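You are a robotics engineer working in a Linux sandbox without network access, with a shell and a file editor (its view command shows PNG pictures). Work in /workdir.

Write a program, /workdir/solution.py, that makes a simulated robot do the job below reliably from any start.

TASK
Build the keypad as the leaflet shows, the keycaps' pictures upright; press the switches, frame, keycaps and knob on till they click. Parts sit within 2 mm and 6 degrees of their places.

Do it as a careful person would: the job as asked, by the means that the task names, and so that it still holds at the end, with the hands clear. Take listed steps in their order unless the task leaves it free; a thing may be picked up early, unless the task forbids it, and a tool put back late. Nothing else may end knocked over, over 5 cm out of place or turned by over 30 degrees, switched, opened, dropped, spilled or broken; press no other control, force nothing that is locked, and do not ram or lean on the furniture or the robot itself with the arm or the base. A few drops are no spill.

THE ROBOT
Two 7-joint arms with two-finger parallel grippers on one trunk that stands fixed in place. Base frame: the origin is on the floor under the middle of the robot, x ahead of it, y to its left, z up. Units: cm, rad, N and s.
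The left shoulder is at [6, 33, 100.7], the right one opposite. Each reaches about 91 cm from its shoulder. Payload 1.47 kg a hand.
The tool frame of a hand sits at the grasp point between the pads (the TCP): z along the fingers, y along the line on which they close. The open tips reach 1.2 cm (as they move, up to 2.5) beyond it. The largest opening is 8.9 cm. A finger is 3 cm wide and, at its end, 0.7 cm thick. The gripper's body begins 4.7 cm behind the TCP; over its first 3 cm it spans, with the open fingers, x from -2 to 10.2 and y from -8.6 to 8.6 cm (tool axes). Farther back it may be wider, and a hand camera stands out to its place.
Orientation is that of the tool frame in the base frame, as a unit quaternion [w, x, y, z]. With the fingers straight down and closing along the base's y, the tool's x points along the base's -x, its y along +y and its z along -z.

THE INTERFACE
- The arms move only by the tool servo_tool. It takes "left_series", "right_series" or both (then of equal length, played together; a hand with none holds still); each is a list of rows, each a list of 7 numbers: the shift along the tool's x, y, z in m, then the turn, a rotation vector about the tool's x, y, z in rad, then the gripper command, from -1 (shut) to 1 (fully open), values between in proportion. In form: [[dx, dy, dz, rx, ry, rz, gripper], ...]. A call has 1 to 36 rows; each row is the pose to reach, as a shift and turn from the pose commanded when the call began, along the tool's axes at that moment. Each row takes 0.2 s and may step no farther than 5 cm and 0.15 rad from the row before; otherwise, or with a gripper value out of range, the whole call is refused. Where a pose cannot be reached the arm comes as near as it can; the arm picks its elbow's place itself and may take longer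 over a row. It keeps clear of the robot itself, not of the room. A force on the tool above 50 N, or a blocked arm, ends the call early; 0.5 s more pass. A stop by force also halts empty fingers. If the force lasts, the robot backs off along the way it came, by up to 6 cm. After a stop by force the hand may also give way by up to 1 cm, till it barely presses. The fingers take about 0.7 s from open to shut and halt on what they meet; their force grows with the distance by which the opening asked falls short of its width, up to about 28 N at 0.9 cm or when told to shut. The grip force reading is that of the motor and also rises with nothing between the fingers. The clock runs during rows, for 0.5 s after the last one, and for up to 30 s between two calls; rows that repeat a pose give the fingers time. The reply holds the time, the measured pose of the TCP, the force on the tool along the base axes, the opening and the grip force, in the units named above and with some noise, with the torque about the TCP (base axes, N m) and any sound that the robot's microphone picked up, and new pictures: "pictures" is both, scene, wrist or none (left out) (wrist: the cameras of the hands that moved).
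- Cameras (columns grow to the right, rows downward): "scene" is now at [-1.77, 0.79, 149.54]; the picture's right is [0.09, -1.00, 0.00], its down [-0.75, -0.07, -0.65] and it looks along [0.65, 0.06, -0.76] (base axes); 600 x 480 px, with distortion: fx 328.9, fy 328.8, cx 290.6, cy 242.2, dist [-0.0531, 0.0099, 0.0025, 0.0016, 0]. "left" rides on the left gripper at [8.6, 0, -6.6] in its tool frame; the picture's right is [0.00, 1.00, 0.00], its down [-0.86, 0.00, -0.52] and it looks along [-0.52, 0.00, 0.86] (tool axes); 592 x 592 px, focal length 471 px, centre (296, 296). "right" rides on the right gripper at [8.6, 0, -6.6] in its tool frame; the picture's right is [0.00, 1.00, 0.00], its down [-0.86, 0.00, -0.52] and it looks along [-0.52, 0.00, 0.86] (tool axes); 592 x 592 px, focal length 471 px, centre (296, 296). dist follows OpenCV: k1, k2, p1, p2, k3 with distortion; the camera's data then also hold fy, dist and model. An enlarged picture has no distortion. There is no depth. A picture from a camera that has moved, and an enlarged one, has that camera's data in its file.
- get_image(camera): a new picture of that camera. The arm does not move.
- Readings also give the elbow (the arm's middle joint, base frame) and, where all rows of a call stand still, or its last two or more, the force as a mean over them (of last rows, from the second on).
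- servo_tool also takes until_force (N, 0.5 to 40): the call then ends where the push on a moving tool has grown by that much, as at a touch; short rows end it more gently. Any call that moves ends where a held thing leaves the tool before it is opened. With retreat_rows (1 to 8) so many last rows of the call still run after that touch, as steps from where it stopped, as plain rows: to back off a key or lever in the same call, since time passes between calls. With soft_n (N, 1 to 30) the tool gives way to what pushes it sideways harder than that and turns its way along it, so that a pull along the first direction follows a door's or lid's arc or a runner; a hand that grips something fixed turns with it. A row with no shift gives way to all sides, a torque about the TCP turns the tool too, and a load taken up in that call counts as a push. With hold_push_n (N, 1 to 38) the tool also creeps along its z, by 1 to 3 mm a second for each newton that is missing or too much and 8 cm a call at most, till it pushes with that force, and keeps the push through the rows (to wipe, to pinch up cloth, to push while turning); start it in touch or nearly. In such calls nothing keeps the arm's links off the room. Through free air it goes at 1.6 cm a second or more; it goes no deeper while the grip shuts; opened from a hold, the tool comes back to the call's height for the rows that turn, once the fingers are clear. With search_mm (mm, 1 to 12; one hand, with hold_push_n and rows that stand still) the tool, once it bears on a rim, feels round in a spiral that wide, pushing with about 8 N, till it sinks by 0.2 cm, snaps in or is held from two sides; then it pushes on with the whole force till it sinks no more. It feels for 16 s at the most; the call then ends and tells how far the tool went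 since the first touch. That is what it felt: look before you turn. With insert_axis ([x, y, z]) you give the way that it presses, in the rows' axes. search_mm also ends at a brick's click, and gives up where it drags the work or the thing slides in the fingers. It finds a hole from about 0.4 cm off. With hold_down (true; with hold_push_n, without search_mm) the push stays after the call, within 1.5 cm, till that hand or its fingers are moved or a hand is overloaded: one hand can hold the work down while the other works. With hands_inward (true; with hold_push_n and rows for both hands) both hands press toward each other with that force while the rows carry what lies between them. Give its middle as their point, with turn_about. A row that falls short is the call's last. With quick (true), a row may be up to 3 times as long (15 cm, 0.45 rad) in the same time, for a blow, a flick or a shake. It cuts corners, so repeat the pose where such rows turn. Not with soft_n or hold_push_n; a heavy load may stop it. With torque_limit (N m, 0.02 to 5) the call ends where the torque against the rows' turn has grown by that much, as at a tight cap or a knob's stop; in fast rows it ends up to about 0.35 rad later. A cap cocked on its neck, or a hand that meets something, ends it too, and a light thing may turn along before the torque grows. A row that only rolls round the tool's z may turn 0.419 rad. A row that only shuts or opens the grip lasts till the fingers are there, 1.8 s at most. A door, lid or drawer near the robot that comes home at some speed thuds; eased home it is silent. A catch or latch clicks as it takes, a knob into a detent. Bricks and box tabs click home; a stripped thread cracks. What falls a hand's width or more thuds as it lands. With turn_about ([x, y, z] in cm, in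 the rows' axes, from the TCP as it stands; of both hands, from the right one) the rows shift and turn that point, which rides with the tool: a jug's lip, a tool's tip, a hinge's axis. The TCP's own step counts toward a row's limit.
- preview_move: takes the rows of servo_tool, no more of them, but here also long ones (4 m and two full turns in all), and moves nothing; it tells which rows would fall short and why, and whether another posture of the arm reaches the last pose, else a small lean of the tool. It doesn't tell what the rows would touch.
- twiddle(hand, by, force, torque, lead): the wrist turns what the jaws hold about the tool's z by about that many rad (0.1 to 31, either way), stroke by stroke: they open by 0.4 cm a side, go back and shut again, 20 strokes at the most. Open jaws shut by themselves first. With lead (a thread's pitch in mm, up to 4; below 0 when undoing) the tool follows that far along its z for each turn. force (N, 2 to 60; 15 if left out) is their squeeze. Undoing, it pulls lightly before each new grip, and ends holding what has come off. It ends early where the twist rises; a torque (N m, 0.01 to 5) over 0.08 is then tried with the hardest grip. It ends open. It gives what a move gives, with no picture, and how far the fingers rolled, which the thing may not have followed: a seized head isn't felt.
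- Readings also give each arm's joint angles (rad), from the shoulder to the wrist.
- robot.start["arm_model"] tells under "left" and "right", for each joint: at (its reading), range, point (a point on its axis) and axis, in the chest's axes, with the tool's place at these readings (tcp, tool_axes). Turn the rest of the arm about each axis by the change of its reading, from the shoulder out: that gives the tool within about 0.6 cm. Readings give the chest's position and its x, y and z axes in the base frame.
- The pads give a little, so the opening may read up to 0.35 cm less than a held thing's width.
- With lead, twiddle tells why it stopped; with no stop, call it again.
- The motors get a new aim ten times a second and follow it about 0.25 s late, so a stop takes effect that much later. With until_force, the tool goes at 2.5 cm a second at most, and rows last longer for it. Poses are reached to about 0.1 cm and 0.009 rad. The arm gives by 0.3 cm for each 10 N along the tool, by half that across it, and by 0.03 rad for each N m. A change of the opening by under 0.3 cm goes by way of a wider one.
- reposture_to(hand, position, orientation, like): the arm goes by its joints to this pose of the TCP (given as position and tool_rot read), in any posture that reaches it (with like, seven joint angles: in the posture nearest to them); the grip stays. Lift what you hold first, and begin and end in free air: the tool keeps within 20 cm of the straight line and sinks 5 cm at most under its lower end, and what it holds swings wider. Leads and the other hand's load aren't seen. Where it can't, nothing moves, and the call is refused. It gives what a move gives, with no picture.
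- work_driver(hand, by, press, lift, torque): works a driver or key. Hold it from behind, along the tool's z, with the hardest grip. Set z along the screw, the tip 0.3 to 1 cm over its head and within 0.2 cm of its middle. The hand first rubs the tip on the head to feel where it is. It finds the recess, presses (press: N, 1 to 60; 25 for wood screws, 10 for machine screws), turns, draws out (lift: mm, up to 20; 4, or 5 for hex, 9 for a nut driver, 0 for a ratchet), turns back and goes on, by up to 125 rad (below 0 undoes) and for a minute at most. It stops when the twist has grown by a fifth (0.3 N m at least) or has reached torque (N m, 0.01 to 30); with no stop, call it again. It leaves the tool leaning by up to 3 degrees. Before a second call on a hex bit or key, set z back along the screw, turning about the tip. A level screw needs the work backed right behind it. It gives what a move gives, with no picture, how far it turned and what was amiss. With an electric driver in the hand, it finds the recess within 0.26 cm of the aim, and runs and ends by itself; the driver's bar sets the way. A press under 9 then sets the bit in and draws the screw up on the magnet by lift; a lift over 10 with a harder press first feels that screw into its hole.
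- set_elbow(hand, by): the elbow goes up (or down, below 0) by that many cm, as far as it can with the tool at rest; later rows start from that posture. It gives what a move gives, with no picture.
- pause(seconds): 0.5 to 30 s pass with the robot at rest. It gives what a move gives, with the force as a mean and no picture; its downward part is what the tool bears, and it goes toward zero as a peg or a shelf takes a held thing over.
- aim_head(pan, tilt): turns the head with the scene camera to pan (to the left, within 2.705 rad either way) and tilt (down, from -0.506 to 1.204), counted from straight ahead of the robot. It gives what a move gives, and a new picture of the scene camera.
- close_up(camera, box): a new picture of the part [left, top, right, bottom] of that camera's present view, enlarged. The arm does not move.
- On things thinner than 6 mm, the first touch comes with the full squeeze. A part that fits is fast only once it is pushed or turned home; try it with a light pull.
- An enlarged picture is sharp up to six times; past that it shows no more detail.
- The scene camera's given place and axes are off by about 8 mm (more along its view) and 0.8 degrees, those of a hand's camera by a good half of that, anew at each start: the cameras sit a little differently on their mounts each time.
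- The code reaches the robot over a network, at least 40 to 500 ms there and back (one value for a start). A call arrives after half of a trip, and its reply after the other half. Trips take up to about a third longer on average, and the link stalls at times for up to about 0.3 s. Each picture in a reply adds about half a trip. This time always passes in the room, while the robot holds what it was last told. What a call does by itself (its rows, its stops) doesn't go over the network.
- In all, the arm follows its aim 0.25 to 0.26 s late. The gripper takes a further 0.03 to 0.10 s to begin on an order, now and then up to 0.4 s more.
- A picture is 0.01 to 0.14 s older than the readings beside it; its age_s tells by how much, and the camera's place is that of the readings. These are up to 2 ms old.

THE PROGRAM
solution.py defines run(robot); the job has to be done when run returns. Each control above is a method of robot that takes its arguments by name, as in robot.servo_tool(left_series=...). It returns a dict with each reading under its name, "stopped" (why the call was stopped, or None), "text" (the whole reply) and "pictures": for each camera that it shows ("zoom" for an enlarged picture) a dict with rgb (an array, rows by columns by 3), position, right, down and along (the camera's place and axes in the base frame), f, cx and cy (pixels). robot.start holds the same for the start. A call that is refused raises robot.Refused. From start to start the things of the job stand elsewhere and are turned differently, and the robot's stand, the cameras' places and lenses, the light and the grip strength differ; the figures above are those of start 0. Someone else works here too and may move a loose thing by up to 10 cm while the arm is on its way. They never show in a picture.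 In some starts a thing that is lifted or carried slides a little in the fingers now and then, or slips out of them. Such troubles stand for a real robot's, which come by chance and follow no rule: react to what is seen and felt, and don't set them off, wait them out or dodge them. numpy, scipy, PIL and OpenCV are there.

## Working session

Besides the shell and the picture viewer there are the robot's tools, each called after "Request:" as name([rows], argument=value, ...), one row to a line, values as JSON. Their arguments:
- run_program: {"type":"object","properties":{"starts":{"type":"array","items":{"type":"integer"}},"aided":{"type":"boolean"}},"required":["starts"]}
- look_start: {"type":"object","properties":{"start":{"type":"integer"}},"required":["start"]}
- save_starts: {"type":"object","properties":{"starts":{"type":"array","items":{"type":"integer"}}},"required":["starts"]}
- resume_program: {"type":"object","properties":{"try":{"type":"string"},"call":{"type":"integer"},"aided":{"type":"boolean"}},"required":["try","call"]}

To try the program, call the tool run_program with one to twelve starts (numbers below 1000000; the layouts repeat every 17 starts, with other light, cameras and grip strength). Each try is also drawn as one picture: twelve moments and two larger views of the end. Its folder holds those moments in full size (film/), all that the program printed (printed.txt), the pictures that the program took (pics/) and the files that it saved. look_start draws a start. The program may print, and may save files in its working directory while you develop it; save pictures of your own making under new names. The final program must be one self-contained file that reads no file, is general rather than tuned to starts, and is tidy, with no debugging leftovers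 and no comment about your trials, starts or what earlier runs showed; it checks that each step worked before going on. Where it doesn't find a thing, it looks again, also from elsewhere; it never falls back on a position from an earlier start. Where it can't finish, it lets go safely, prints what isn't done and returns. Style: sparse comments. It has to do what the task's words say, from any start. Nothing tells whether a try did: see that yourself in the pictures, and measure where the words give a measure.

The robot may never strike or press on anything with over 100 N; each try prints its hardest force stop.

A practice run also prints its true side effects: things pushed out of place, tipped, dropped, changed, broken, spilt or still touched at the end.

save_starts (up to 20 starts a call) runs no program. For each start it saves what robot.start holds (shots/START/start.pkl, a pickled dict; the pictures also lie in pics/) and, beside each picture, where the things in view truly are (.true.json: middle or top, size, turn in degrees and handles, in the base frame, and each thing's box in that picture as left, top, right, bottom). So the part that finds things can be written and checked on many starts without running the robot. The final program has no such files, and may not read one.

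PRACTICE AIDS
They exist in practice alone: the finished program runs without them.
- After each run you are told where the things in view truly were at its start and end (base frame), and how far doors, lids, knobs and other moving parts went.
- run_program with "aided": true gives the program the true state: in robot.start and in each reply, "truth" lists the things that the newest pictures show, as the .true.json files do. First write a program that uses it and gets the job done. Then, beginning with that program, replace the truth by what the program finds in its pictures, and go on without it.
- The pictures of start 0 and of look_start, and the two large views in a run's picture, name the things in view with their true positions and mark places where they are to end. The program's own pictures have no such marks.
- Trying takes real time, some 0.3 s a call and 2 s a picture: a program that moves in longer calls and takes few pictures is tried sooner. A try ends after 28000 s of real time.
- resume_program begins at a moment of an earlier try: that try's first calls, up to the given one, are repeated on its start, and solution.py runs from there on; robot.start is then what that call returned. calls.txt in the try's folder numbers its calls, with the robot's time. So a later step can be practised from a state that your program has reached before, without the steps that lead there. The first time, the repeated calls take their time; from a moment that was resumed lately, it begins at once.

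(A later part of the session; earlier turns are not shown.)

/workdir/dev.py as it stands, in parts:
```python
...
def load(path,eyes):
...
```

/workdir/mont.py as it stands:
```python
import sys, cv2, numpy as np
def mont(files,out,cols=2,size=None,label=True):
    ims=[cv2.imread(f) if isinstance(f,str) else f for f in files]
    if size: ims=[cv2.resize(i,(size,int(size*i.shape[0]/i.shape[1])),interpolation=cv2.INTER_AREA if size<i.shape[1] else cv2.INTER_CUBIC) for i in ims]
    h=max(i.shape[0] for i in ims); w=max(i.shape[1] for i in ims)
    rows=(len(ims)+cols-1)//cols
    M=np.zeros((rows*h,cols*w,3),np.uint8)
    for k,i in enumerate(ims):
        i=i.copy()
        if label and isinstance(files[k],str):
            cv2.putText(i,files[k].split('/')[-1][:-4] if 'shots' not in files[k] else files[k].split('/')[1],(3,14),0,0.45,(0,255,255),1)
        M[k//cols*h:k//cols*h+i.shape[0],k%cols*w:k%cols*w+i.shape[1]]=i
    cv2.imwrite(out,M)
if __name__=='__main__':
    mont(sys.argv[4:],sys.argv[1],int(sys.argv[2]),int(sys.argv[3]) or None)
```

```bash
cd /workdir && cat src/a_geom.py src/b_shapes0.py src/b_shapes1.py src/c_vision.py src/x_rec.py; cat runs/006_start0/calls.txt; cat runs/006_start0/printed.txt | head -40
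```

```text
"""Builds the keypad of the leaflet. Units: cm, rad, N. Poses are 4x4 matrices in the base frame."""
import itertools

import cv2
import numpy as np
from scipy.ndimage import gaussian_filter1d
from scipy.optimize import least_squares
from scipy.spatial.transform import Rotation

UP = np.array([0.0, 0.0, 1.0])


class Trouble(Exception):
    """A step did not work."""


# ---------------------------------------------------------------- geometry

def pose(p=(0, 0, 0), rv=(0, 0, 0)):
    T = np.eye(4)
    T[:3, :3] = Rotation.from_rotvec(rv).as_matrix()
    T[:3, 3] = p
    return T


def flat(x, y, z, yaw=0.0):
    return pose((x, y, z), (0, 0, yaw))


def shift(x=0.0, y=0.0, z=0.0):
    return pose((x, y, z))


def inv(T):
    return np.linalg.inv(T)


def apply(T, P):
    return np.asarray(P, float) @ T[:3, :3].T + T[:3, 3]


def rotvec(T):
    return Rotation.from_matrix(T[:3, :3]).as_rotvec()


def yaw_of(T):
    return float(np.arctan2(T[1, 0], T[0, 0]))


def wrap(a, period=2 * np.pi):
    return (a + period / 2) % period - period / 2


def heading(a):
    return np.array([np.cos(a), np.sin(a), 0.0])


def norm(v, axis=None):
    return np.linalg.norm(v, axis=axis)


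# ---------------------------------------------------------------- shapes

def block(length, width, z0, z1, x=0.0, y=0.0, taper=0.0):
    """A box as planes (normal, offset); its sides lean in by taper over its height."""
    k = taper / (z1 - z0)
    return np.array([[1, 0, k, x + length / 2 + k * z0], [-1, 0, k, length / 2 - x + k * z0],
                     [0, 1, k, y + width / 2 + k * z0], [0, -1, k, width / 2 - y + k * z0],
                     [0, 0, 1, z1], [0, 0, -1, -z0]], float)


def walls(outer, inner, z0, z1):
    (L, W), (l, w) = outer, inner
    return ([block(L, (W - w) / 2, z0, z1, y=s * (W + w) / 4) for s in (-1, 1)]
            + [block((L - l) / 2, W, z0, z1, x=s * (L + l) / 4) for s in (-1, 1)])


def post(radius, z0, z1, x=0.0):
    sides = [[np.cos(a), np.sin(a), 0, radius + x * np.cos(a)] for a in np.arange(24) * np.pi / 12]
    return np.array(sides + [[0, 0, 1, z1], [0, 0, -1, -z0]])


def outline(corners, z, weight=1.0, trim=0.0):
    P = np.c_[np.array(corners, float), np.full(len(corners), z)]
    lines = []
    for a, b in zip(P, np.roll(P, -1, 0)):
        cut = (b - a) / norm(b - a) * trim
        lines.append((a + cut, b - cut, weight))
    return lines


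def rectangle(length, width, z, x=0.0, weight=1.0, trim=0.06):
    corners = [(x + a * length / 2, b * width / 2) for a, b in ((1, 1), (-1, 1), (-1, -1), (1, -1))]
    lines = outline(corners, z, weight, trim)
    # The few points on the ends of a long part must fix its place lengthwise.
    return [(a, b, w * (2.5 if k % 2 and length > 2.5 * width else 1)) for k, (a, b, w) in enumerate(lines)]


def circle(radius, z, x=0.0, weight=1.0, sides=16):
    r = radius / np.cos(np.pi / sides)
    return outline([(x + r * np.cos(a), r * np.sin(a)) for a in np.arange(sides) * 2 * np.pi / sides], z, weight)


class Shape:
    """Edges to look for and solids that hide them. The origin is under the middle, x along the keypad."""

    def __init__(self, lines, solids, spacing):
        points, tangents, weights = [], [], []
        for a, b, weight in lines:
            n = max(1, round(norm(b - a) / spacing))
            for k in range(n):
                points.append(a + (b - a) * (k + 0.5) / n)
                tangents.append((b - a) / norm(b - a))
                weights.append(weight)
        self.points, self.tangents, self.weights = np.array(points), np.array(tangents), np.array(weights, float)
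        self.solids, self.spacing = solids, spacing
        self.radius = float(np.abs(self.points[:, :2]).max())


KEYS = [-5.10 + 1.905 * k for k in range(5)]
SHAFT = 5.04
RIM = 1.72

# Outlines of the keycaps' pictures in tenths of a mm, upright, in the leaflet's order from left to right.
ICONS = {
    "microphone": [[(0, -10), (-10, -6), (-15, 3), (-15, 40), (-10, 49), (0, 52), (10, 49), (15, 40), (15, 3), (10, -6)],
                   [(-23, -53), (-23, -45), (-4, -45), (-4, -29), (-28, -17), (-35, 9), (-27, 11), (-21, -12), (0, -21),
                    (21, -12), (27, 11), (35, 9), (28, -17), (4, -29), (4, -45), (23, -45), (23, -53)]],
    "camera": [[(-52, -21), (-52, 21), (-46, 27), (14, 27), (20, 21), (20, -21), (14, -27), (-46, -27)],
               [(20, 0), (53, 26), (53, -26)]],
    "screen": [[(-53, -32), (-53, 47), (53, 47), (53, -32)], [(-45, -24), (-45, 39), (45, 39), (45, -24)],
               [(-7, -18), (-7, 4), (-24, 4), (0, 33), (24, 4), (7, 4), (7, -18)],
               [(-26, -52), (-26, -43), (26, -43), (26, -52)]],
    "chat": [[(-34, -49), (-31, -20), (-44, -16), (-50, -5), (-50, 31), (-45, 42), (-34, 46), (34, 46), (45, 42),
              (50, 31), (50, -5), (45, -16), (34, -20), (-1, -20)]],
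    "exit": [[(19, -29), (19, -6), (-18, -6), (-18, 6), (19, 6), (19, 29), (55, 0)],
             [(-48, -52), (-48, 52), (1, 52), (1, 42), (-38, 42), (-38, -42), (1, -42), (1, -52)]],
}
CAP_TOP = 1.14


def case_shape():
    lines = (rectangle(15.11, 5.2, 1.44, trim=0.4, weight=0.6) + rectangle(15.05, 5.1, 0, trim=0.4, weight=0.4)
             + rectangle(14.5, 4.6, RIM, trim=0.2) + rectangle(13.81, 3.72, RIM)
             + rectangle(12.99, 2.7, 1.45) + rectangle(12.99, 2.7, 0.51, weight=0.3))
    solids = (walls((15.11, 5.2), (13.81, 3.72), 0.1, 1.44) + walls((14.5, 4.6), (13.81, 3.72), 0, RIM)
              + walls((13.9, 3.8), (12.99, 2.7), 0, 1.45) + [block(15.0, 5.05, 0, 0.51)])
    return Shape(lines, solids, 0.3)


def slab(length, width, height, lines=(), solids=()):
    return Shape(rectangle(length, width, height) + rectangle(length, width, 0) + list(lines),
                 [block(length, width, 0, height), *solids], 0.3)


def board_shape():
    dots = sum((circle(0.205, 0.14, x, sides=8) for x in KEYS), [])
    encoder = rectangle(1.21, 1.22, 0.63, SHAFT) + circle(0.26, 2.2, SHAFT, sides=8)
    return slab(12.87, 2.6, 0.14, dots + encoder, [block(1.21, 1.22, 0, 0.63, SHAFT), post(0.3, 0, 2.15, SHAFT)])


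def plate_shape():
    holes = sum((rectangle(1.41, 1.41, 0.26, x) for x in KEYS), []) + circle(0.43, 0.26, SHAFT, sides=12)
    return slab(13.67, 3.61, 0.26, holes)


def frame_shape():
    lines = (rectangle(15.26, 5.39, 0.9, trim=0.4) + rectangle(15.26, 5.39, 0, trim=0.4)
             + rectangle(12.77, 2.49, 0.9) + rectangle(12.77, 2.49, 0.37))
    return Shape(lines, walls((15.26, 5.39), (12.77, 2.49), 0.37, 0.9) + walls((15.26, 5.39), (14.7, 4.8), 0, 0.9), 0.3)


def switch_shape():
    a, b = 0.2, 0.06
    cross = [(a, b), (b, b), (b, a), (-b, a), (-b, b), (-a, b), (-a, -b), (-b, -b), (-b, -a), (b, -a), (b, -b), (a, -b)]
    lines = (rectangle(1.565, 1.565, 1.03, trim=0.12) + rectangle(1.565, 1.565, 0.5, trim=0.12, weight=0.6)
             + rectangle(1.35, 1.35, 0, trim=0.12, weight=0.6) + rectangle(0.647, 0.647, 1.13, weight=1.5)
             + outline(cross, 1.61, 0.6))
    solids = [block(1.565, 1.565, 0.5, 1.03), block(1.35, 1.35, 0, 0.5), block(0.647, 0.647, 1, 1.13),
              block(2 * a, 2 * b, 1, 1.61), block(2 * b, 2 * a, 1, 1.61)]
    return Shape(lines, solids, 0.1)


def cap_shape(icon):
    lines = rectangle(1.85, 1.85, 0, trim=0.15) + rectangle(1.42, 1.42, CAP_TOP, trim=0.12, weight=0.6)
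    for x, y in itertools.product((-1, 1), repeat=2):
        foot, knee, top = (np.array([x * r, y * r, z]) for r, z in ((0.9, 0.03), (0.9, 0.45), (0.71, CAP_TOP)))
        lines += [(foot, knee, 0.6), (knee, top, 0.6)]
    for corners in ICONS[icon]:
        lines += outline(np.array(corners) / 100, CAP_TOP, 1.5)
    return Shape(lines, [block(1.8, 1.8, 0.45, CAP_TOP, taper=0.2), block(1.8, 1.8, 0, 0.45)], 0.1)


def knob_shape():
    lines = circle(0.95, 1.75, sides=32) + circle(1.05, 1.64, sides=32) + circle(1.05, 0, sides=32)
    return Shape(lines, [post(1.03, 0, 1.64), post(0.93, 0, 1.75)], 0.1)


# ---------------------------------------------------------------- pictures

MOUNT = np.array([[0, -0.8565, -0.5161, 8.6], [1, 0, 0, 0], [0, -0.5161, 0.8565, -6.6], [0, 0, 0, 1]])
TX, TY, TZ, RX, RY, RZ = range(6)
PLANAR = (TX, TY, RZ)


def tip_length(width):
    return float(np.interp(width, [0, 1.8, 2.7, 3.6, 5.3, 7.1, 8.9], [2.46, 2.53, 2.5, 2.44, 2.24, 1.85, 1.24]))


def finger_solids(width):
    tip, w = tip_length(width), width / 2
    parts = []
    for s in (-1, 1):
        parts.append(block(3.2, 0.9, tip - 1.7, tip + 0.08, y=s * (w + 0.37)))
        parts.append(block(3.2, 1.9, tip - 4.2, tip - 1.2, y=s * (w + 0.87)))
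        parts.append(block(4.0, 5.0, -6.0, tip - 3.4, y=s * (w + 2.4)))
    return parts


class View:
    """A picture of a hand's camera, with the pose of that hand."""

    def __init__(self, picture, tool, width, eye):
        self.rgb = np.ascontiguousarray(picture["rgb"])
        self.log = np.log(self.rgb.astype(np.float32) + 20)
        self.f = float(picture["f"])
        self.centre = np.array([picture["cx"], picture["cy"]], float) - 0.5
        self.tool, self.width, self.eye = tool, width, eye

    @property
    def cam(self):
        return self.tool @ self.eye.mount

    def project(self, P, cam=None):
        q = apply(inv(self.cam if cam is None else cam), P)
        depth = np.maximum(q[..., 2], 0.1)
        return self.centre + self.f * q[..., :2] / depth[..., None], depth

    def sees(self, P, margin=3):
        uv, depth = self.project(P)
        h, w = self.rgb.shape[:2]
        ok = (uv > margin).all(1) & (uv[:, 0] < w - margin) & (uv[:, 1] < h - margin) & (depth > 2)
        return ok & ~hidden(apply(inv(self.tool), P), self.eye.mount[:3, 3], finger_solids(self.width))

    def sample(self, uv, image=None):
        image = self.rgb if image is None else image
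        uv = np.asarray(uv, np.float32)
        grid = uv.reshape(uv.shape[0], -1, 2)
        out = cv2.remap(image, grid[..., 0], grid[..., 1], cv2.INTER_LINEAR, borderMode=cv2.BORDER_REPLICATE)
        return out.reshape(uv.shape[:-1] + image.shape[2:]).astype(np.float32)

    def colours(self, P):
        """Colours at those of the points that are in view."""
        P = np.asarray(P, float).reshape(-1, 3)
        P = P[self.sees(P)]
        return self.sample(self.project(P)[0]) if len(P) else np.zeros((0, 3), np.float32)

    def rectify(self, T, xs, ys):
        """The picture on the xy plane of T (rows along y), and where it is valid."""
        X, Y = np.meshgrid(xs, ys)
        P = apply(T, np.dstack([X, Y, np.zeros_like(X)]))
        uv, depth = self.project(P)
        shrink = self.f / np.median(depth) * (xs[1] - xs[0])
        image = cv2.GaussianBlur(self.rgb, (0, 0), 0.4 * shrink) if shrink > 1.3 else self.rgb
        return self.sample(uv, image), self.sees(P.reshape(-1, 3), 1).reshape(X.shape)


def hidden(P, eye, solids):
    """Which of the points lie behind one of the convex solids."""
    out = np.zeros(len(P), bool)
    for planes in solids:
        outside = P @ planes[:, :3].T - planes[:, 3] + 0.012
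        rate = (eye - P) @ planes[:, :3].T
        t = -outside / np.where(np.abs(rate) < 1e-9, 1e-9, rate)
        enter = np.where(rate <= -1e-9, t, 0).max(1)
        leave = np.where(rate > -1e-9, t, 1).min(1)
        out |= np.maximum(enter, 0) < np.minimum(leave, 1)
    return out


class Edges:
    """The visible edge points of a shape in a view, and the contrast found across each of them."""

    def __init__(self, shape, T, view, reach, others=(), smooth=0.0):
        cam = view.cam[:3, 3]
        P, along = shape.points, shape.tangents
        keep = view.sees(apply(T, P)) & ~hidden(P, apply(inv(T), cam), shape.solids)
        for other, To in others:
            keep &= ~hidden(apply(inv(To) @ T, P), apply(inv(To), cam), other.solids)
        uv, depth = view.project(apply(T, P))
        tangent = view.project(apply(T, P + 0.01 * along))[0] - uv
        keep &= norm(tangent, 1) * depth / view.f > 0.003
        self.view, self.P, self.uv, self.weight = view, P[keep], uv[keep], shape.weights[keep]
        self.count = len(self.P)
        if not self.count:
            return
        tangent = tangent[keep] / norm(tangent[keep], 1)[:, None]
        self.normal = tangent[:, ::-1] * [-1, 1]
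        self.scale = view.f / depth[keep]
        pixel = 1 / np.median(self.scale)
        blur = max(0.9 * pixel, 0.008, smooth)
        self.step = blur / 1.8
        half = int((reach + 2 * blur) / self.step) + 1
        self.d = np.arange(-half, half + 1) * self.step
        offsets = (self.d[None, :, None, None] * self.normal[:, None, None]
                   + np.linspace(-1, 1, 5)[None, None, :, None] * shape.spacing / 2.5 * tangent[:, None, None])
        profile = view.sample(self.uv[:, None, None] + offsets * self.scale[:, None, None, None], view.log).mean(2)
        self.contrast = norm(gaussian_filter1d(profile, 1.8, axis=1, order=1, mode="nearest"), 2) * 2.6
        self.pixel = pixel

    def offsets(self, T, cam=None):
        """How far, in cm across the edges, the points move in the picture if the shape is at T."""
        return ((self.view.project(apply(T, self.P), cam)[0] - self.uv) * self.normal).sum(1) / self.scale

    def match(self, near, spread):
        """The best edge near the given offsets: its offset and its weight."""
        c = self.contrast
        peak = (c[:, 1:-1] >= c[:, :-2]) & (c[:, 1:-1] > c[:, 2:])
        merit = peak * np.sqrt(c[:, 1:-1]) * np.exp(-0.5 * ((self.d[1:-1] - near[:, None]) / spread) ** 2)
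        k, i = merit.argmax(1) + 1, np.arange(self.count)
        a, b, e = c[i, k - 1], c[i, k], c[i, k + 1]
        found = self.d[k] + self.step * np.clip(0.5 * (a - e) / np.minimum(a - 2 * b + e, -1e-9), -0.5, 0.5)
        return found, np.clip((b - 0.02) / 0.12, 0, 1) * (merit.max(1) > 0)


def nudge(values, freedoms):
    twist = np.zeros(6)
    twist[list(freedoms)] = values
    return pose(twist[:3], twist[3:])


def fit(shape, T, views, freedoms=PLANAR, reach=0.3, others=(), pivot=None):
    """Moves the shape from T onto the pictures' edges; gives the pose and the share of edges that agree.

    The freedoms are those of the pivot's frame. The first three are searched, all are refined."""
    pivot = inv(T) @ pivot if pivot is not None else np.eye(4)

    def moved(T, values):
        return T @ pivot @ nudge(values, freedoms) @ inv(pivot)

    def linearise(span, smooth=0.0):
        sets = [e for e in (Edges(shape, T, v, span, others, smooth) for v in views) if e.count]
        steps = np.eye(len(freedoms)) * 1e-3
        return sets, [np.array([e.offsets(moved(T, s)) for s in steps]).T / 1e-3 for e in sets]

    lever = np.array([1.0 if k < 3 else shape.radius for k in freedoms])
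    while reach > 0.06:
        cell = reach / 6
        sets, slopes = linearise(2.2 * reach, 0.5 * cell)
        if not sets:
            return T, 0.0
        n = min(3, len(freedoms))
        grid = np.array(list(itertools.product(np.linspace(-reach, reach, 13), repeat=n))) / lever[:n]
        total = np.zeros(len(grid))
        for e, J in zip(sets, slopes):
            merit = e.contrast / (0.05 + e.contrast.max(1, keepdims=True)) * np.minimum(1, 0.3 + e.contrast / 0.2)
            k = np.clip(np.rint((grid @ J[:, :n].T - e.d[0]) / e.step).astype(int), 0, len(e.d) - 1)
            total += merit[np.arange(e.count), k] @ e.weight
        T = moved(T, np.r_[grid[total.argmax()], np.zeros(len(freedoms) - n)])
        reach = reach / 3 if reach > 0.3 else 0
    agree = 0.0
    for spread in (0.06, 0.04, 0.03):
        sets, slopes = linearise(0.2)
        if sum(e.count for e in sets) < 12:
            return T, 0.0
        J, x = np.vstack(slopes), np.zeros(len(freedoms))
        worth = np.concatenate([e.weight for e in sets])
        pixel = np.concatenate([np.full(e.count, e.pixel) for e in sets])
        for _ in range(4):
            found, sure = np.hstack([e.match(j @ x, max(spread, 1.2 * e.pixel)) for e, j in zip(sets, slopes)])
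            w = worth * sure / (1 + ((found - J @ x) / np.maximum(spread / 2, 0.6 * pixel)) ** 2)
            x = np.linalg.solve(J.T @ (J * w[:, None]) + 0.02 * np.diag(lever ** 2), J.T @ (w * found))
        T = moved(T, x)
        agree = np.average((np.abs(found - J @ x) < np.maximum(0.03, pixel)) * np.minimum(1, 2 * sure), weights=worth)
    return T, float(agree)


import pickle, time
np.set_printoptions(precision=3,suppress=True,linewidth=170)
LOG=[]
class Rec:
    def __init__(s,robot): s._r=robot; s.start=robot.start; s.Refused=robot.Refused; s.truth={}; s.n=0; s.note(robot.start)
    def note(s,r):
        if r.get('truth'): s.seen=r['truth']
    def __getattr__(s,k):
        f=getattr(s._r,k)
        def g(**kw):
            r=f(**kw); s.n+=1; s.note(r); LOG.append((k,kw,dict(r)))
            ex=[l for l in r['text'].split('\n') if not l.startswith(('time_s','left_','right_','chest','head pan','left joints','right joints')) and 'times; it has' not in l]
            if ex and k not in('get_image','close_up'): print('   #',s.n,k,' / '.join(ex)[:260])
            return r
        return g
def save(): pickle.dump(LOG,open('log.pkl','wb'))
def tpose(t): return flat(t['centre'][0],t['centre'][1],t['foot_top_z'][0],np.radians(t['yaw']))
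def desc(T): return f"{T[:3,3].round(3)} rv{np.degrees(rotvec(T)).round(2)}"
def box_points(T,L,W,H): return apply(T,[(a*L/2,b*W/2,z) for a in(-1,1) for b in(-1,1) for z in(0,H)])
1 1.1 s servo_tool
   # 1 servo_tool the right forearm leant on something, up to 17 N / stops so far: 1 / stopped in row 3 (right hand): the arm was blocked (forearm on something outside); the commanded pose is now the measured one
Traceback (most recent call last):
  File "solution.py", line 529, in run
    try: main(robot)
         ~~~~^^^^^^^
  File "solution.py", line 537, in main
    R.go(tool_pose((35,-30,100),-0.5))
    ~~~~^^^^^^^^^^^^^^^^^^^^^^^^^^^^^^
  File "solution.py", line 477, in go
    raise Trouble(f"the {self.name} hand did not arrive ({self.stopped})")
<run_path>.Trouble: the right hand did not arrive (stopped in row 3 (right hand): the arm was blocked (forearm on something outside); the commanded pose is now the measured one)
```

View /workdir/runs/006_start0/film.png

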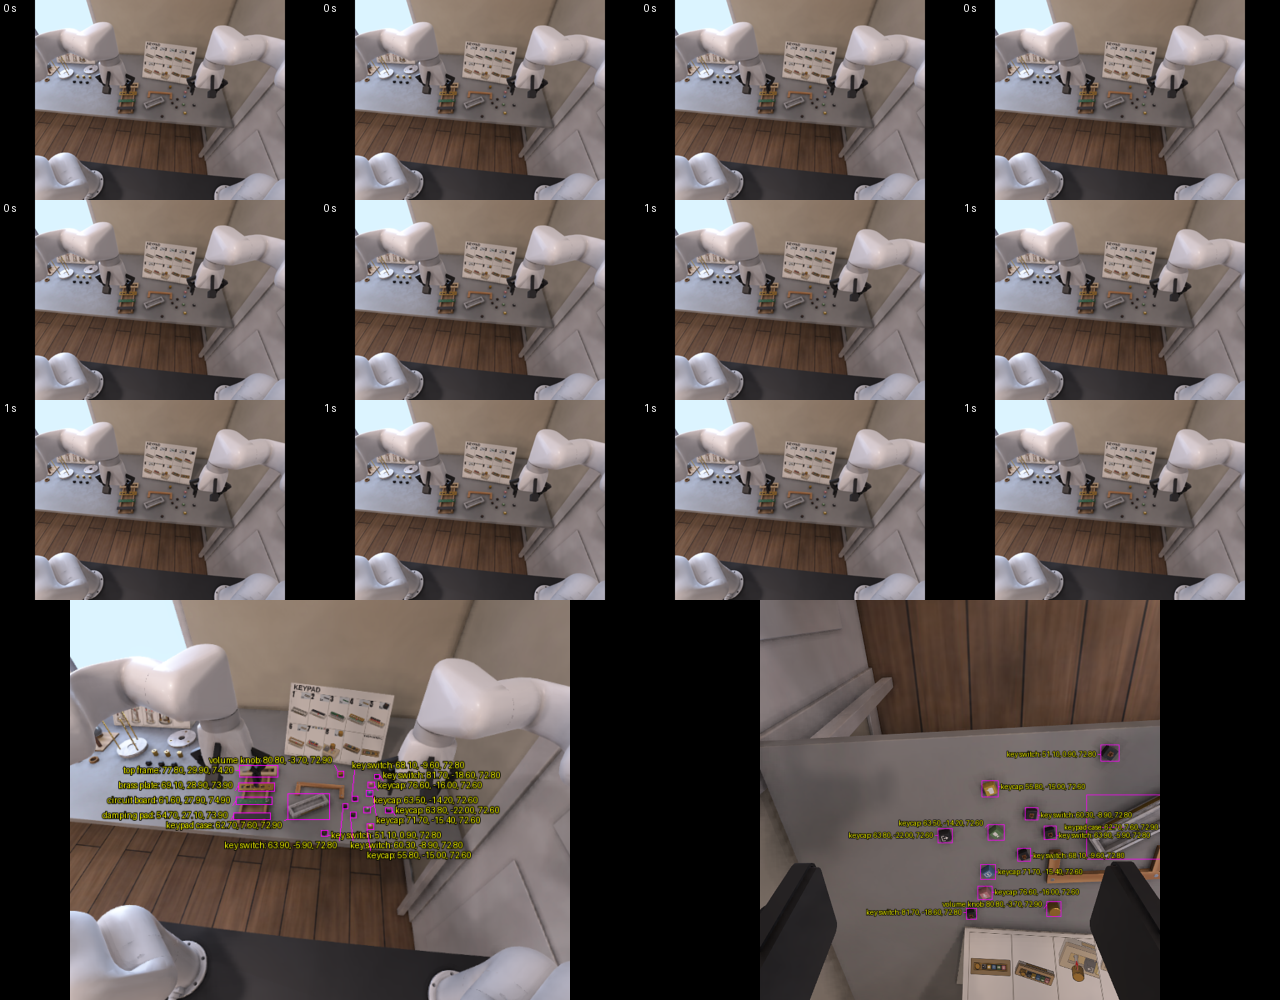

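```bash
cd /workdir && python3 -c "
import pickle,numpy as np
L=pickle.load(open('runs/006_start0/log.pkl','rb'))
for k,kw,r in L:
    print(k); print(np.round(kw['right_series'],3)); print(r['text'])
"; for n in 003 004 005; do python3 - <<E
import pickle,glob,numpy as np,os
for f in glob.glob('runs/${n}_*/log.pkl'):
    L=pickle.load(open(f,'rb'))
    print(f,len(L))
    for e in L:
        r=e[2] if isinstance(e,tuple) and len(e)>2 and isinstance(e[2],dict) else None
        if r and e[0]=='servo_tool' and 'right_series' in e[1]:
            print(r['right_position'],r['right_elbow'],np.round(r['right_joint angles'],2))
E
done 2>&1 | head -70
```

```text
servo_tool
[[ 0.008 -0.013  0.007  0.     0.     0.05   1.   ]
 [ 0.024 -0.039  0.02   0.     0.     0.15   1.   ]
 [ 0.04  -0.065  0.034  0.     0.     0.25   1.   ]
 [ 0.056 -0.091  0.047  0.     0.     0.35   1.   ]
 [ 0.072 -0.117  0.061  0.     0.     0.45   1.   ]
 [ 0.08  -0.13   0.068  0.     0.     0.5    1.   ]
 [ 0.08  -0.13   0.068  0.     0.     0.5    1.   ]
 [ 0.08  -0.13   0.068  0.     0.     0.5    1.   ]]
time_s: 1.1
left_position: [40.77, 21.89, 106.92]
left_tool_rot: [0.0, 0.0, 1.0, 0.0]
left_ft_force: [-0.4, 1.3, 0.5]
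left_ft_torque: [-0.01, 0.0, 0.03]
left_grip_width: 8.88
left_grip_force: 0.2
left_joint angles: [0.73, -0.414, -0.337, 2.126, -0.134, 1.41, -2.702]
left_elbow: [1.8, 38.96, 129.58]
right_position: [42.08, -18.37, 105.97]
right_tool_rot: [-0.001, 0.025, 1.0, -0.002]
right_ft_force: [0.1, 0.5, -0.3]
right_ft_torque: [-0.04, 0.01, -0.01]
right_grip_width: 8.88
right_grip_force: 0.1
right_joint angles: [0.689, -0.312, -0.258, 2.082, -0.082, 1.368, -2.632]
right_elbow: [3.54, -36.66, 130.31]
right joints allow a turn about the tool's z of: [5.934, -0.524]
the right forearm leant on something, up to 17 N
chest position: [-0.01, 0.03, 100.7]
chest axes: [[1.0, 0.0, 0.0], [0.0, 1.0, -0.0003], [0.0, 0.0003, 1.0]]
head pan, tilt: [0.094, 0.857]
stops so far: 1
stopped in row 3 (right hand): the arm was blocked (forearm on something outside); the commanded pose is now the measured one
runs/004_start0/log.pkl 92
runs/005_start0/log.pkl 158
[43.54, -20.35, 105.04] [4.15, -36.55, 130.37] [ 0.67 -0.3  -0.3   2.09 -0.09  1.34 -2.74]
[70.18, -16.56, 84.63] [34.86, -26.22, 104.91] [ 0.27  1.26 -0.22  0.38  0.26  1.73 -2.95]
[72.48, -16.5, 82.33] [34.7, -26.07, 104.38] [ 0.26  1.27 -0.14  0.43  0.17  1.59 -2.94]
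[61.24, -14.14, 81.18] [28.23, -24.29, 118.6] [ 0.41  0.76 -0.15  1.37  0.18  1.27 -2.93]
[64.86, -14.39, 78.05] [27.67, -23.76, 119.07] [ 0.44  0.73 -0.16  1.57  0.15  0.87 -2.92]
[69.0, -15.47, 81.28] [33.8, -25.38, 107.78] [ 0.29  1.16 -0.11  0.66  0.16  1.58 -2.93]
[73.17, -15.2, 77.97] [32.42, -24.34, 111.14] [ 0.33  1.04 -0.14  0.99  0.14  1.12 -2.94]
[53.62, -15.06, 81.21] [23.08, -25.2, 123.78] [ 0.47  0.51 -0.16  1.79  0.17  1.1  -2.92]
[57.06, -14.94, 77.95] [22.93, -25.19, 123.89] [ 0.5   0.51 -0.17  1.94  0.13  0.7  -2.9 ]
[61.61, -21.9, 81.31] [28.16, -26.79, 119.68] [ 0.32  0.71 -0.19  1.46  0.18  1.25 -3.06]
[65.05, -22.05, 78.21] [27.44, -27.22, 120.44] [ 0.3   0.66 -0.13  1.66  0.11  0.82 -3.03]
[64.11, -6.29, 79.69] [28.12, -22.82, 118.13] [ 0.45  0.76 -0.02  1.44  0.02  0.94 -2.72]
[66.1, -5.88, 79.32] [33.64, -21.97, 103.3] [ 0.38  1.3   0.03  0.44  0.07  1.65 -2.75]
[64.04, -6.24, 79.91] [26.41, -19.6, 118.12] [ 0.64  0.78 -0.28  1.43  0.25  0.96 -1.58]
[63.13, -3.14, 79.34] [24.49, -13.65, 112.97] [ 0.9   0.97 -0.46  1.2  -0.05  1.16 -1.24]
[64.88, -9.2, 79.13] [29.49, -26.19, 117.7] [ 0.29  0.79 -0.06  1.44  0.57  1.01 -1.95]
[63.58, -5.91, 79.86] [24.86, -16.65, 117.39] [ 0.82  0.83 -0.53  1.43  0.45  1.01 -0.11]
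[60.7, -6.99, 79.17] [19.56, -18.23, 122.55] [ 0.93  0.58 -0.44  2.04  0.63  0.18 -0.29]
[63.81, -5.59, 79.81] [23.21, -12.92, 114.44] [ 1.01  0.97 -0.85  1.4   0.76  1.11  1.32]
[64.03, -5.5, 79.89] [23.13, -11.71, 113.1] [ 1.05  1.04 -0.95  1.36  0.86  1.18  2.07]
```

```bash
cd /workdir && python3 mont.py v/a.png 3 600 shots/0/pics/000_scene.png shots/1/pics/000_scene.png shots/2/pics/000_scene.png shots/3/pics/000_scene.png shots/4/pics/000_scene.png shots/5/pics/000_scene.png 2>&1; ls shots/0/pics; python3 -c "
import pickle
s=pickle.load(open('shots/0/start.pkl','rb'))
print(s.keys()); print(s['arm_model']['right'])"
```

```text
000_left.json
000_left.png
000_left.true.json
000_right.json
000_right.png
000_right.true.json
000_scene.json
000_scene.png
000_scene.true.json
dict_keys(['stopped', 'text', 'time_s', 'left_position', 'left_tool_rot', 'left_ft_force', 'left_ft_torque', 'left_grip_width', 'left_grip_force', 'left_joint angles', 'left_elbow', 'right_position', 'right_tool_rot', 'right_ft_force', 'right_ft_torque', 'right_grip_width', 'right_grip_force', 'right_joint angles', 'right_elbow', 'chest position', 'chest axes', 'head pan, tilt', 'pictures', 'arm_model'])
{'at': [0.70599, -0.26704, -0.25813, 2.02057, -0.06894, 1.38003, -2.67192], 'range': [[-3.05433, 3.05433], [-2.02458, 2.05949], [-3.05433, 3.05433], [-0.05236, 3.15905], [-3.05433, 3.05433], [-1.65806, 3.10669], [-3.05433, 3.05433]], 'point': [[6.0, -33.0, 0.0], [6.0, -33.0, 0.0], [0.12, -38.02, 28.26], [4.71, -35.86, 29.6], [36.25, -20.45, 30.7], [36.25, -20.45, 30.7], [43.03, -17.01, 21.01]], 'axis': [[0.0, 0.0, 1.0], [-0.6488, 0.761, 0.0], [-0.2008, -0.1712, 0.9645], [-0.4399, 0.8955, 0.0674], [0.8756, 0.4444, -0.1894], [-0.4526, 0.8917, -0.0003], [0.0003, -0.0002, -1.0]], 'slides': [False, False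, False, False, False, False, False], 'tcp': [43.03, -17.02, 6.03], 'tool_axes': [[-1.0, -0.0001, -0.0003], [-0.0001, 1.0, -0.0002], [0.0003, -0.0002, -1.0]]}
```

View /workdir/v/a.png

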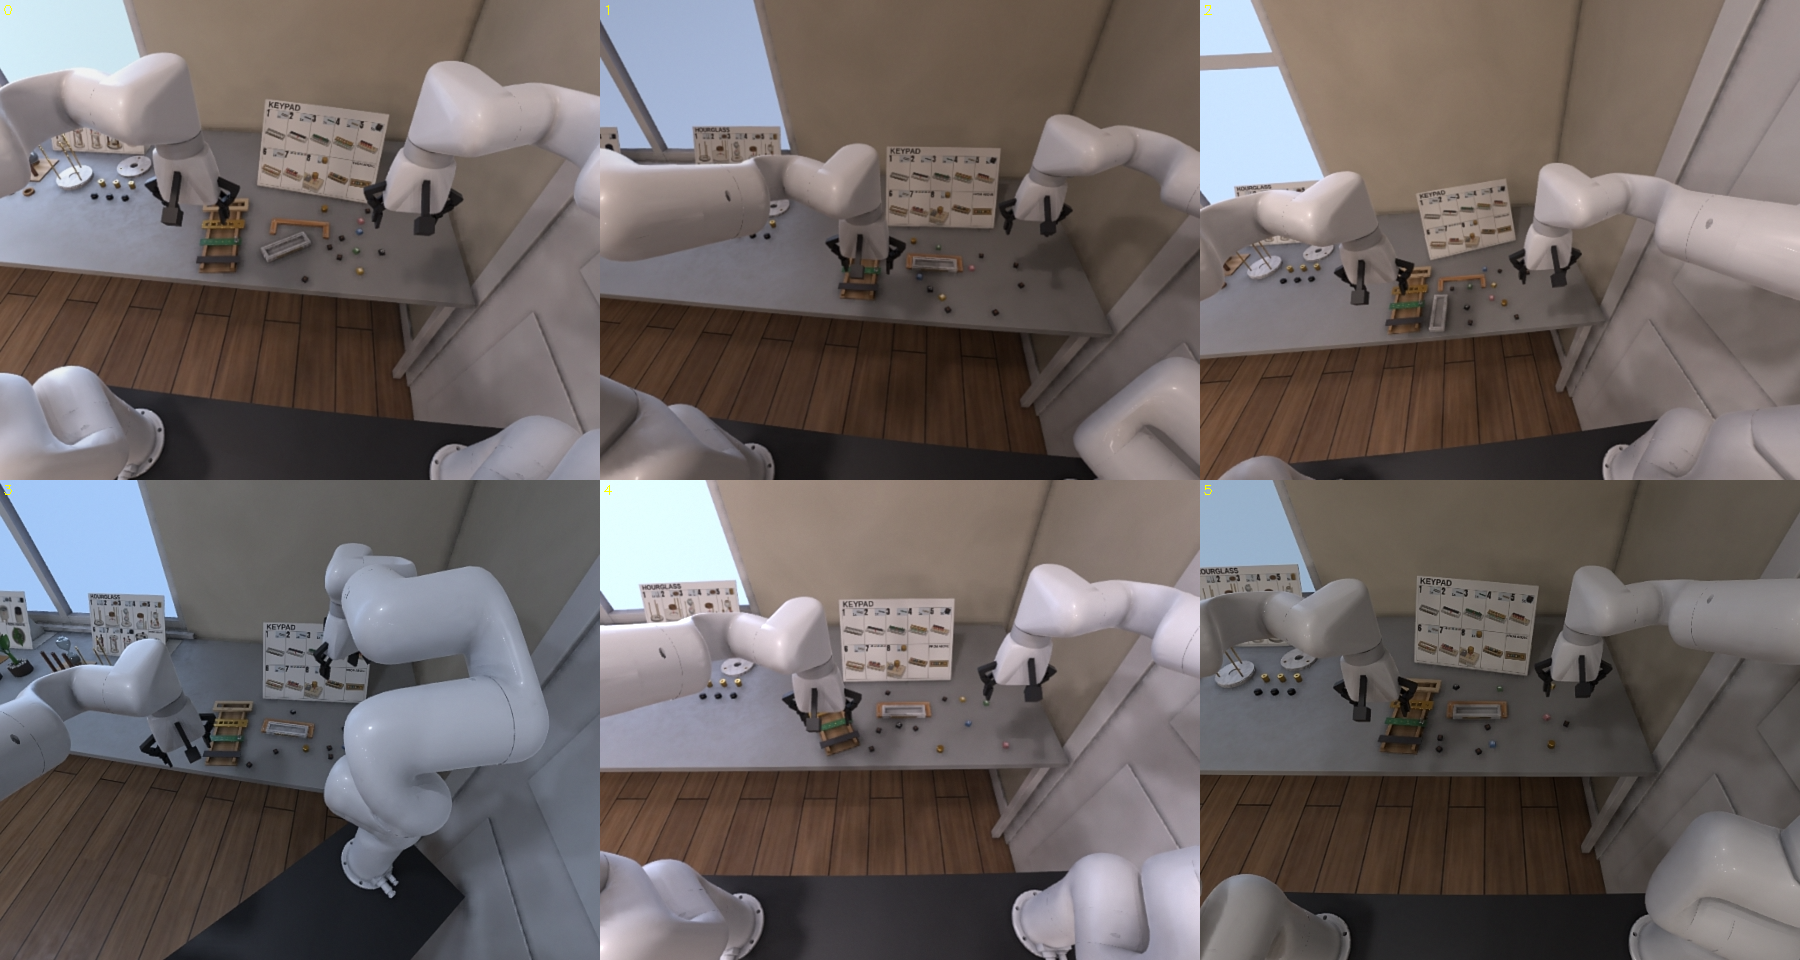

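```bash
cd /workdir && cat > wall.py <<'E'
import pickle,numpy as np,cv2,json
np.set_printoptions(precision=1,suppress=True,linewidth=160)
ims=[]
for n in range(17):
    s=pickle.load(open(f'shots/{n}/start.pkl','rb'))
    p=s['pictures']['scene']
    R=np.array([p['right'],p['down'],p['along']]); c=np.array(p['position'])
    K=np.array([[p['f'],0,p['cx']],[0,p['fy'],p['cy']],[0,0,1]]); 
    out=[]
    for z in (72,):
        xs=np.arange(110,-10,-0.25); ys=np.arange(60,-90,-0.25)
        Y,X=np.meshgrid(ys,xs); P=np.dstack([X,Y,np.full_like(X,z)]).reshape(-1,3)
        q=(P-c)@R.T
        uv,_=cv2.projectPoints(q,np.zeros(3),np.zeros(3),K,np.array(p['dist'],float))
        uv=uv.reshape(X.shape+(2,)).astype(np.float32)
        im=cv2.remap(p['rgb'],uv[...,0],uv[...,1],cv2.INTER_LINEAR)
        im=np.clip(im*1.3,0,255).astype(np.uint8)
        for y in range(-80,60,10): cv2.line(im,(int((60-y)*4),0),(int((60-y)*4),10 if y else 25),(255,255,0),1); 
        for y in (-33,-45): cv2.line(im,(int((60-y)*4),0),(int((60-y)*4),480),(255,0,0),1)
        for x in range(0,110,10): cv2.line(im,(0,int((110-x)*4)),(10,int((110-x)*4)),(255,255,0),1)
        cv2.putText(im,str(n),(20,40),0,1,(255,255,0),2)
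    ims.append(im)
    print(n,'R',np.array(s['right_position']),'el',np.array(s['right_elbow']),np.round(s['right_joint angles'],2).tolist(),'L',np.array(s['left_position']),np.array(s['left_elbow']))
ims.append(ims[0]*0)
g=np.vstack([np.hstack(ims[i*6:i*6+6]) for i in range(3)])
cv2.imwrite('v/a.png',cv2.resize(g,None,fx=0.55,fy=0.55,interpolation=cv2.INTER_AREA)[...,::-1])
E
python3 wall.py
```

```text
0 R [ 43.  -17.  106.8] el [  4.8 -36.  130.6] [0.71, -0.27, -0.26, 2.02, -0.07, 1.38, -2.67] L [ 40.8  21.9 106.9] [  1.8  39.  129.6]
1 R [ 59.9 -27.3  99.2] el [ 21.8 -46.2 122.7] [-0.95, 0.71, 1.45, 1.64, -0.71, 1.44, -2.57] L [44.9 11.4 98.5] [  8.2  31.6 130.3]
2 R [ 42.6 -17.9 103.9] el [  4.  -36.  130.4] [0.61, -0.28, -0.2, 2.12, -0.06, 1.3, -2.7] L [ 41.4  20.6 104.8] [  2.5  38.3 130. ]
3 R [ 40.5 -49.8 106.7] el [  5.7 -25.2 129.2] [-1.16, -0.4, 0.58, 2.08, 0.22, 1.41, 2.48] L [45.6 -7.9 97.4] [ 16.3  22.9 126.8]
4 R [ 48.  -28.6 102.1] el [  7.6 -41.8 128.9] [1.23, -0.37, -0.98, 2.08, -0.32, 1.29, -2.77] L [44.2 13.7 98.1] [  7.3  33.3 130.4]
5 R [ 55.4 -18.4  96. ] el [ 16.5 -34.  128.6] [-0.44, 0.22, 0.78, 1.87, -0.17, 1.13, -2.73] L [48.  23.4 97. ] [ 11.4  43.9 127.7]
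6 R [ 39.9 -23.4 106.9] el [ -1.3 -35.  129.4] [0.29, -0.43, -0.01, 2.16, -0.01, 1.41, -2.86] L [ 43.4  16.1 106.6] [  5.2  35.1 130.5]
7 R [ 41.7 -20.1 106.7] el [  1.8 -34.9 130. ] [0.36, -0.34, -0.02, 2.09, -0.0, 1.39, -2.79] L [ 44.3  13.5 100.5] [  7.   33.6 130.6]
8 R [ 40.1 -23.1 104.4] el [ -0.9 -35.4 129.6] [0.31, -0.42, -0.02, 2.23, -0.01, 1.33, -2.85] L [ 44.   14.6 105.3] [  6.1  34.5 130.4]
9 R [ 38.9 -25.1  96.2] el [  0.   -8.2 115.9] [-1.17, -1.12, 1.01, 2.4, 0.87, 1.57, 2.58] L [52.2 18.2 96.1] [ 12.9  31.6 129.8]
10 R [ 44.2 -13.5 106. ] el [  7.  -35.2 130.3] [0.98, -0.19, -0.46, 1.96, -0.09, 1.36, -2.6] L [55.6 22.2 98.5] [ 19.9  45.6 123.9]
11 R [ 43.7 -15.1 104.2] el [  9.  -40.2 129.4] [1.45, -0.35, -0.87, 2.04, -0.27, 1.34, -2.46] L [ 42.2  19.  105.8] [  3.4  36.6 129.9]
12 R [ 33.5 -20.4  97. ] el [ -4.  -39.7 128. ] [0.55, -0.59, -0.1, 2.56, -0.06, 1.17, -2.66] L [ 42.4  18.6 102.2] [  3.6  36.  130.3]
13 R [ 36.  -50.6  96.2] el [  2.9 -25.  129.3] [-0.98, -0.44, 0.4, 2.45, 0.19, 1.11, 2.44] L [ 46.   -5.4 102. ] [ 16.4  25.6 127.6]
14 R [ 50.3 -18.9  96.6] el [ 10.7 -31.6 130.1] [0.22, -0.01, 0.09, 2.06, 0.0, 1.09, -2.83] L [ 46.6  26.1 100.7] [  9.2  46.9 126.6]
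15 R [ 44.8 -11.8 103.2] el [  7.8 -32.9 130.4] [0.7, -0.13, -0.18, 1.99, -0.02, 1.28, -2.62] L [ 40.2  22.9 105.8] [  4.5  46.1 127.3]
16 R [ 44.  -46.6 101.1] el [  7.1 -25.4 129.3] [-1.21, -0.35, 0.76, 2.17, 0.26, 1.25, 2.58] L [ 46.2  -2.8 101.2] [ 15.2  26.6 128.2]
```

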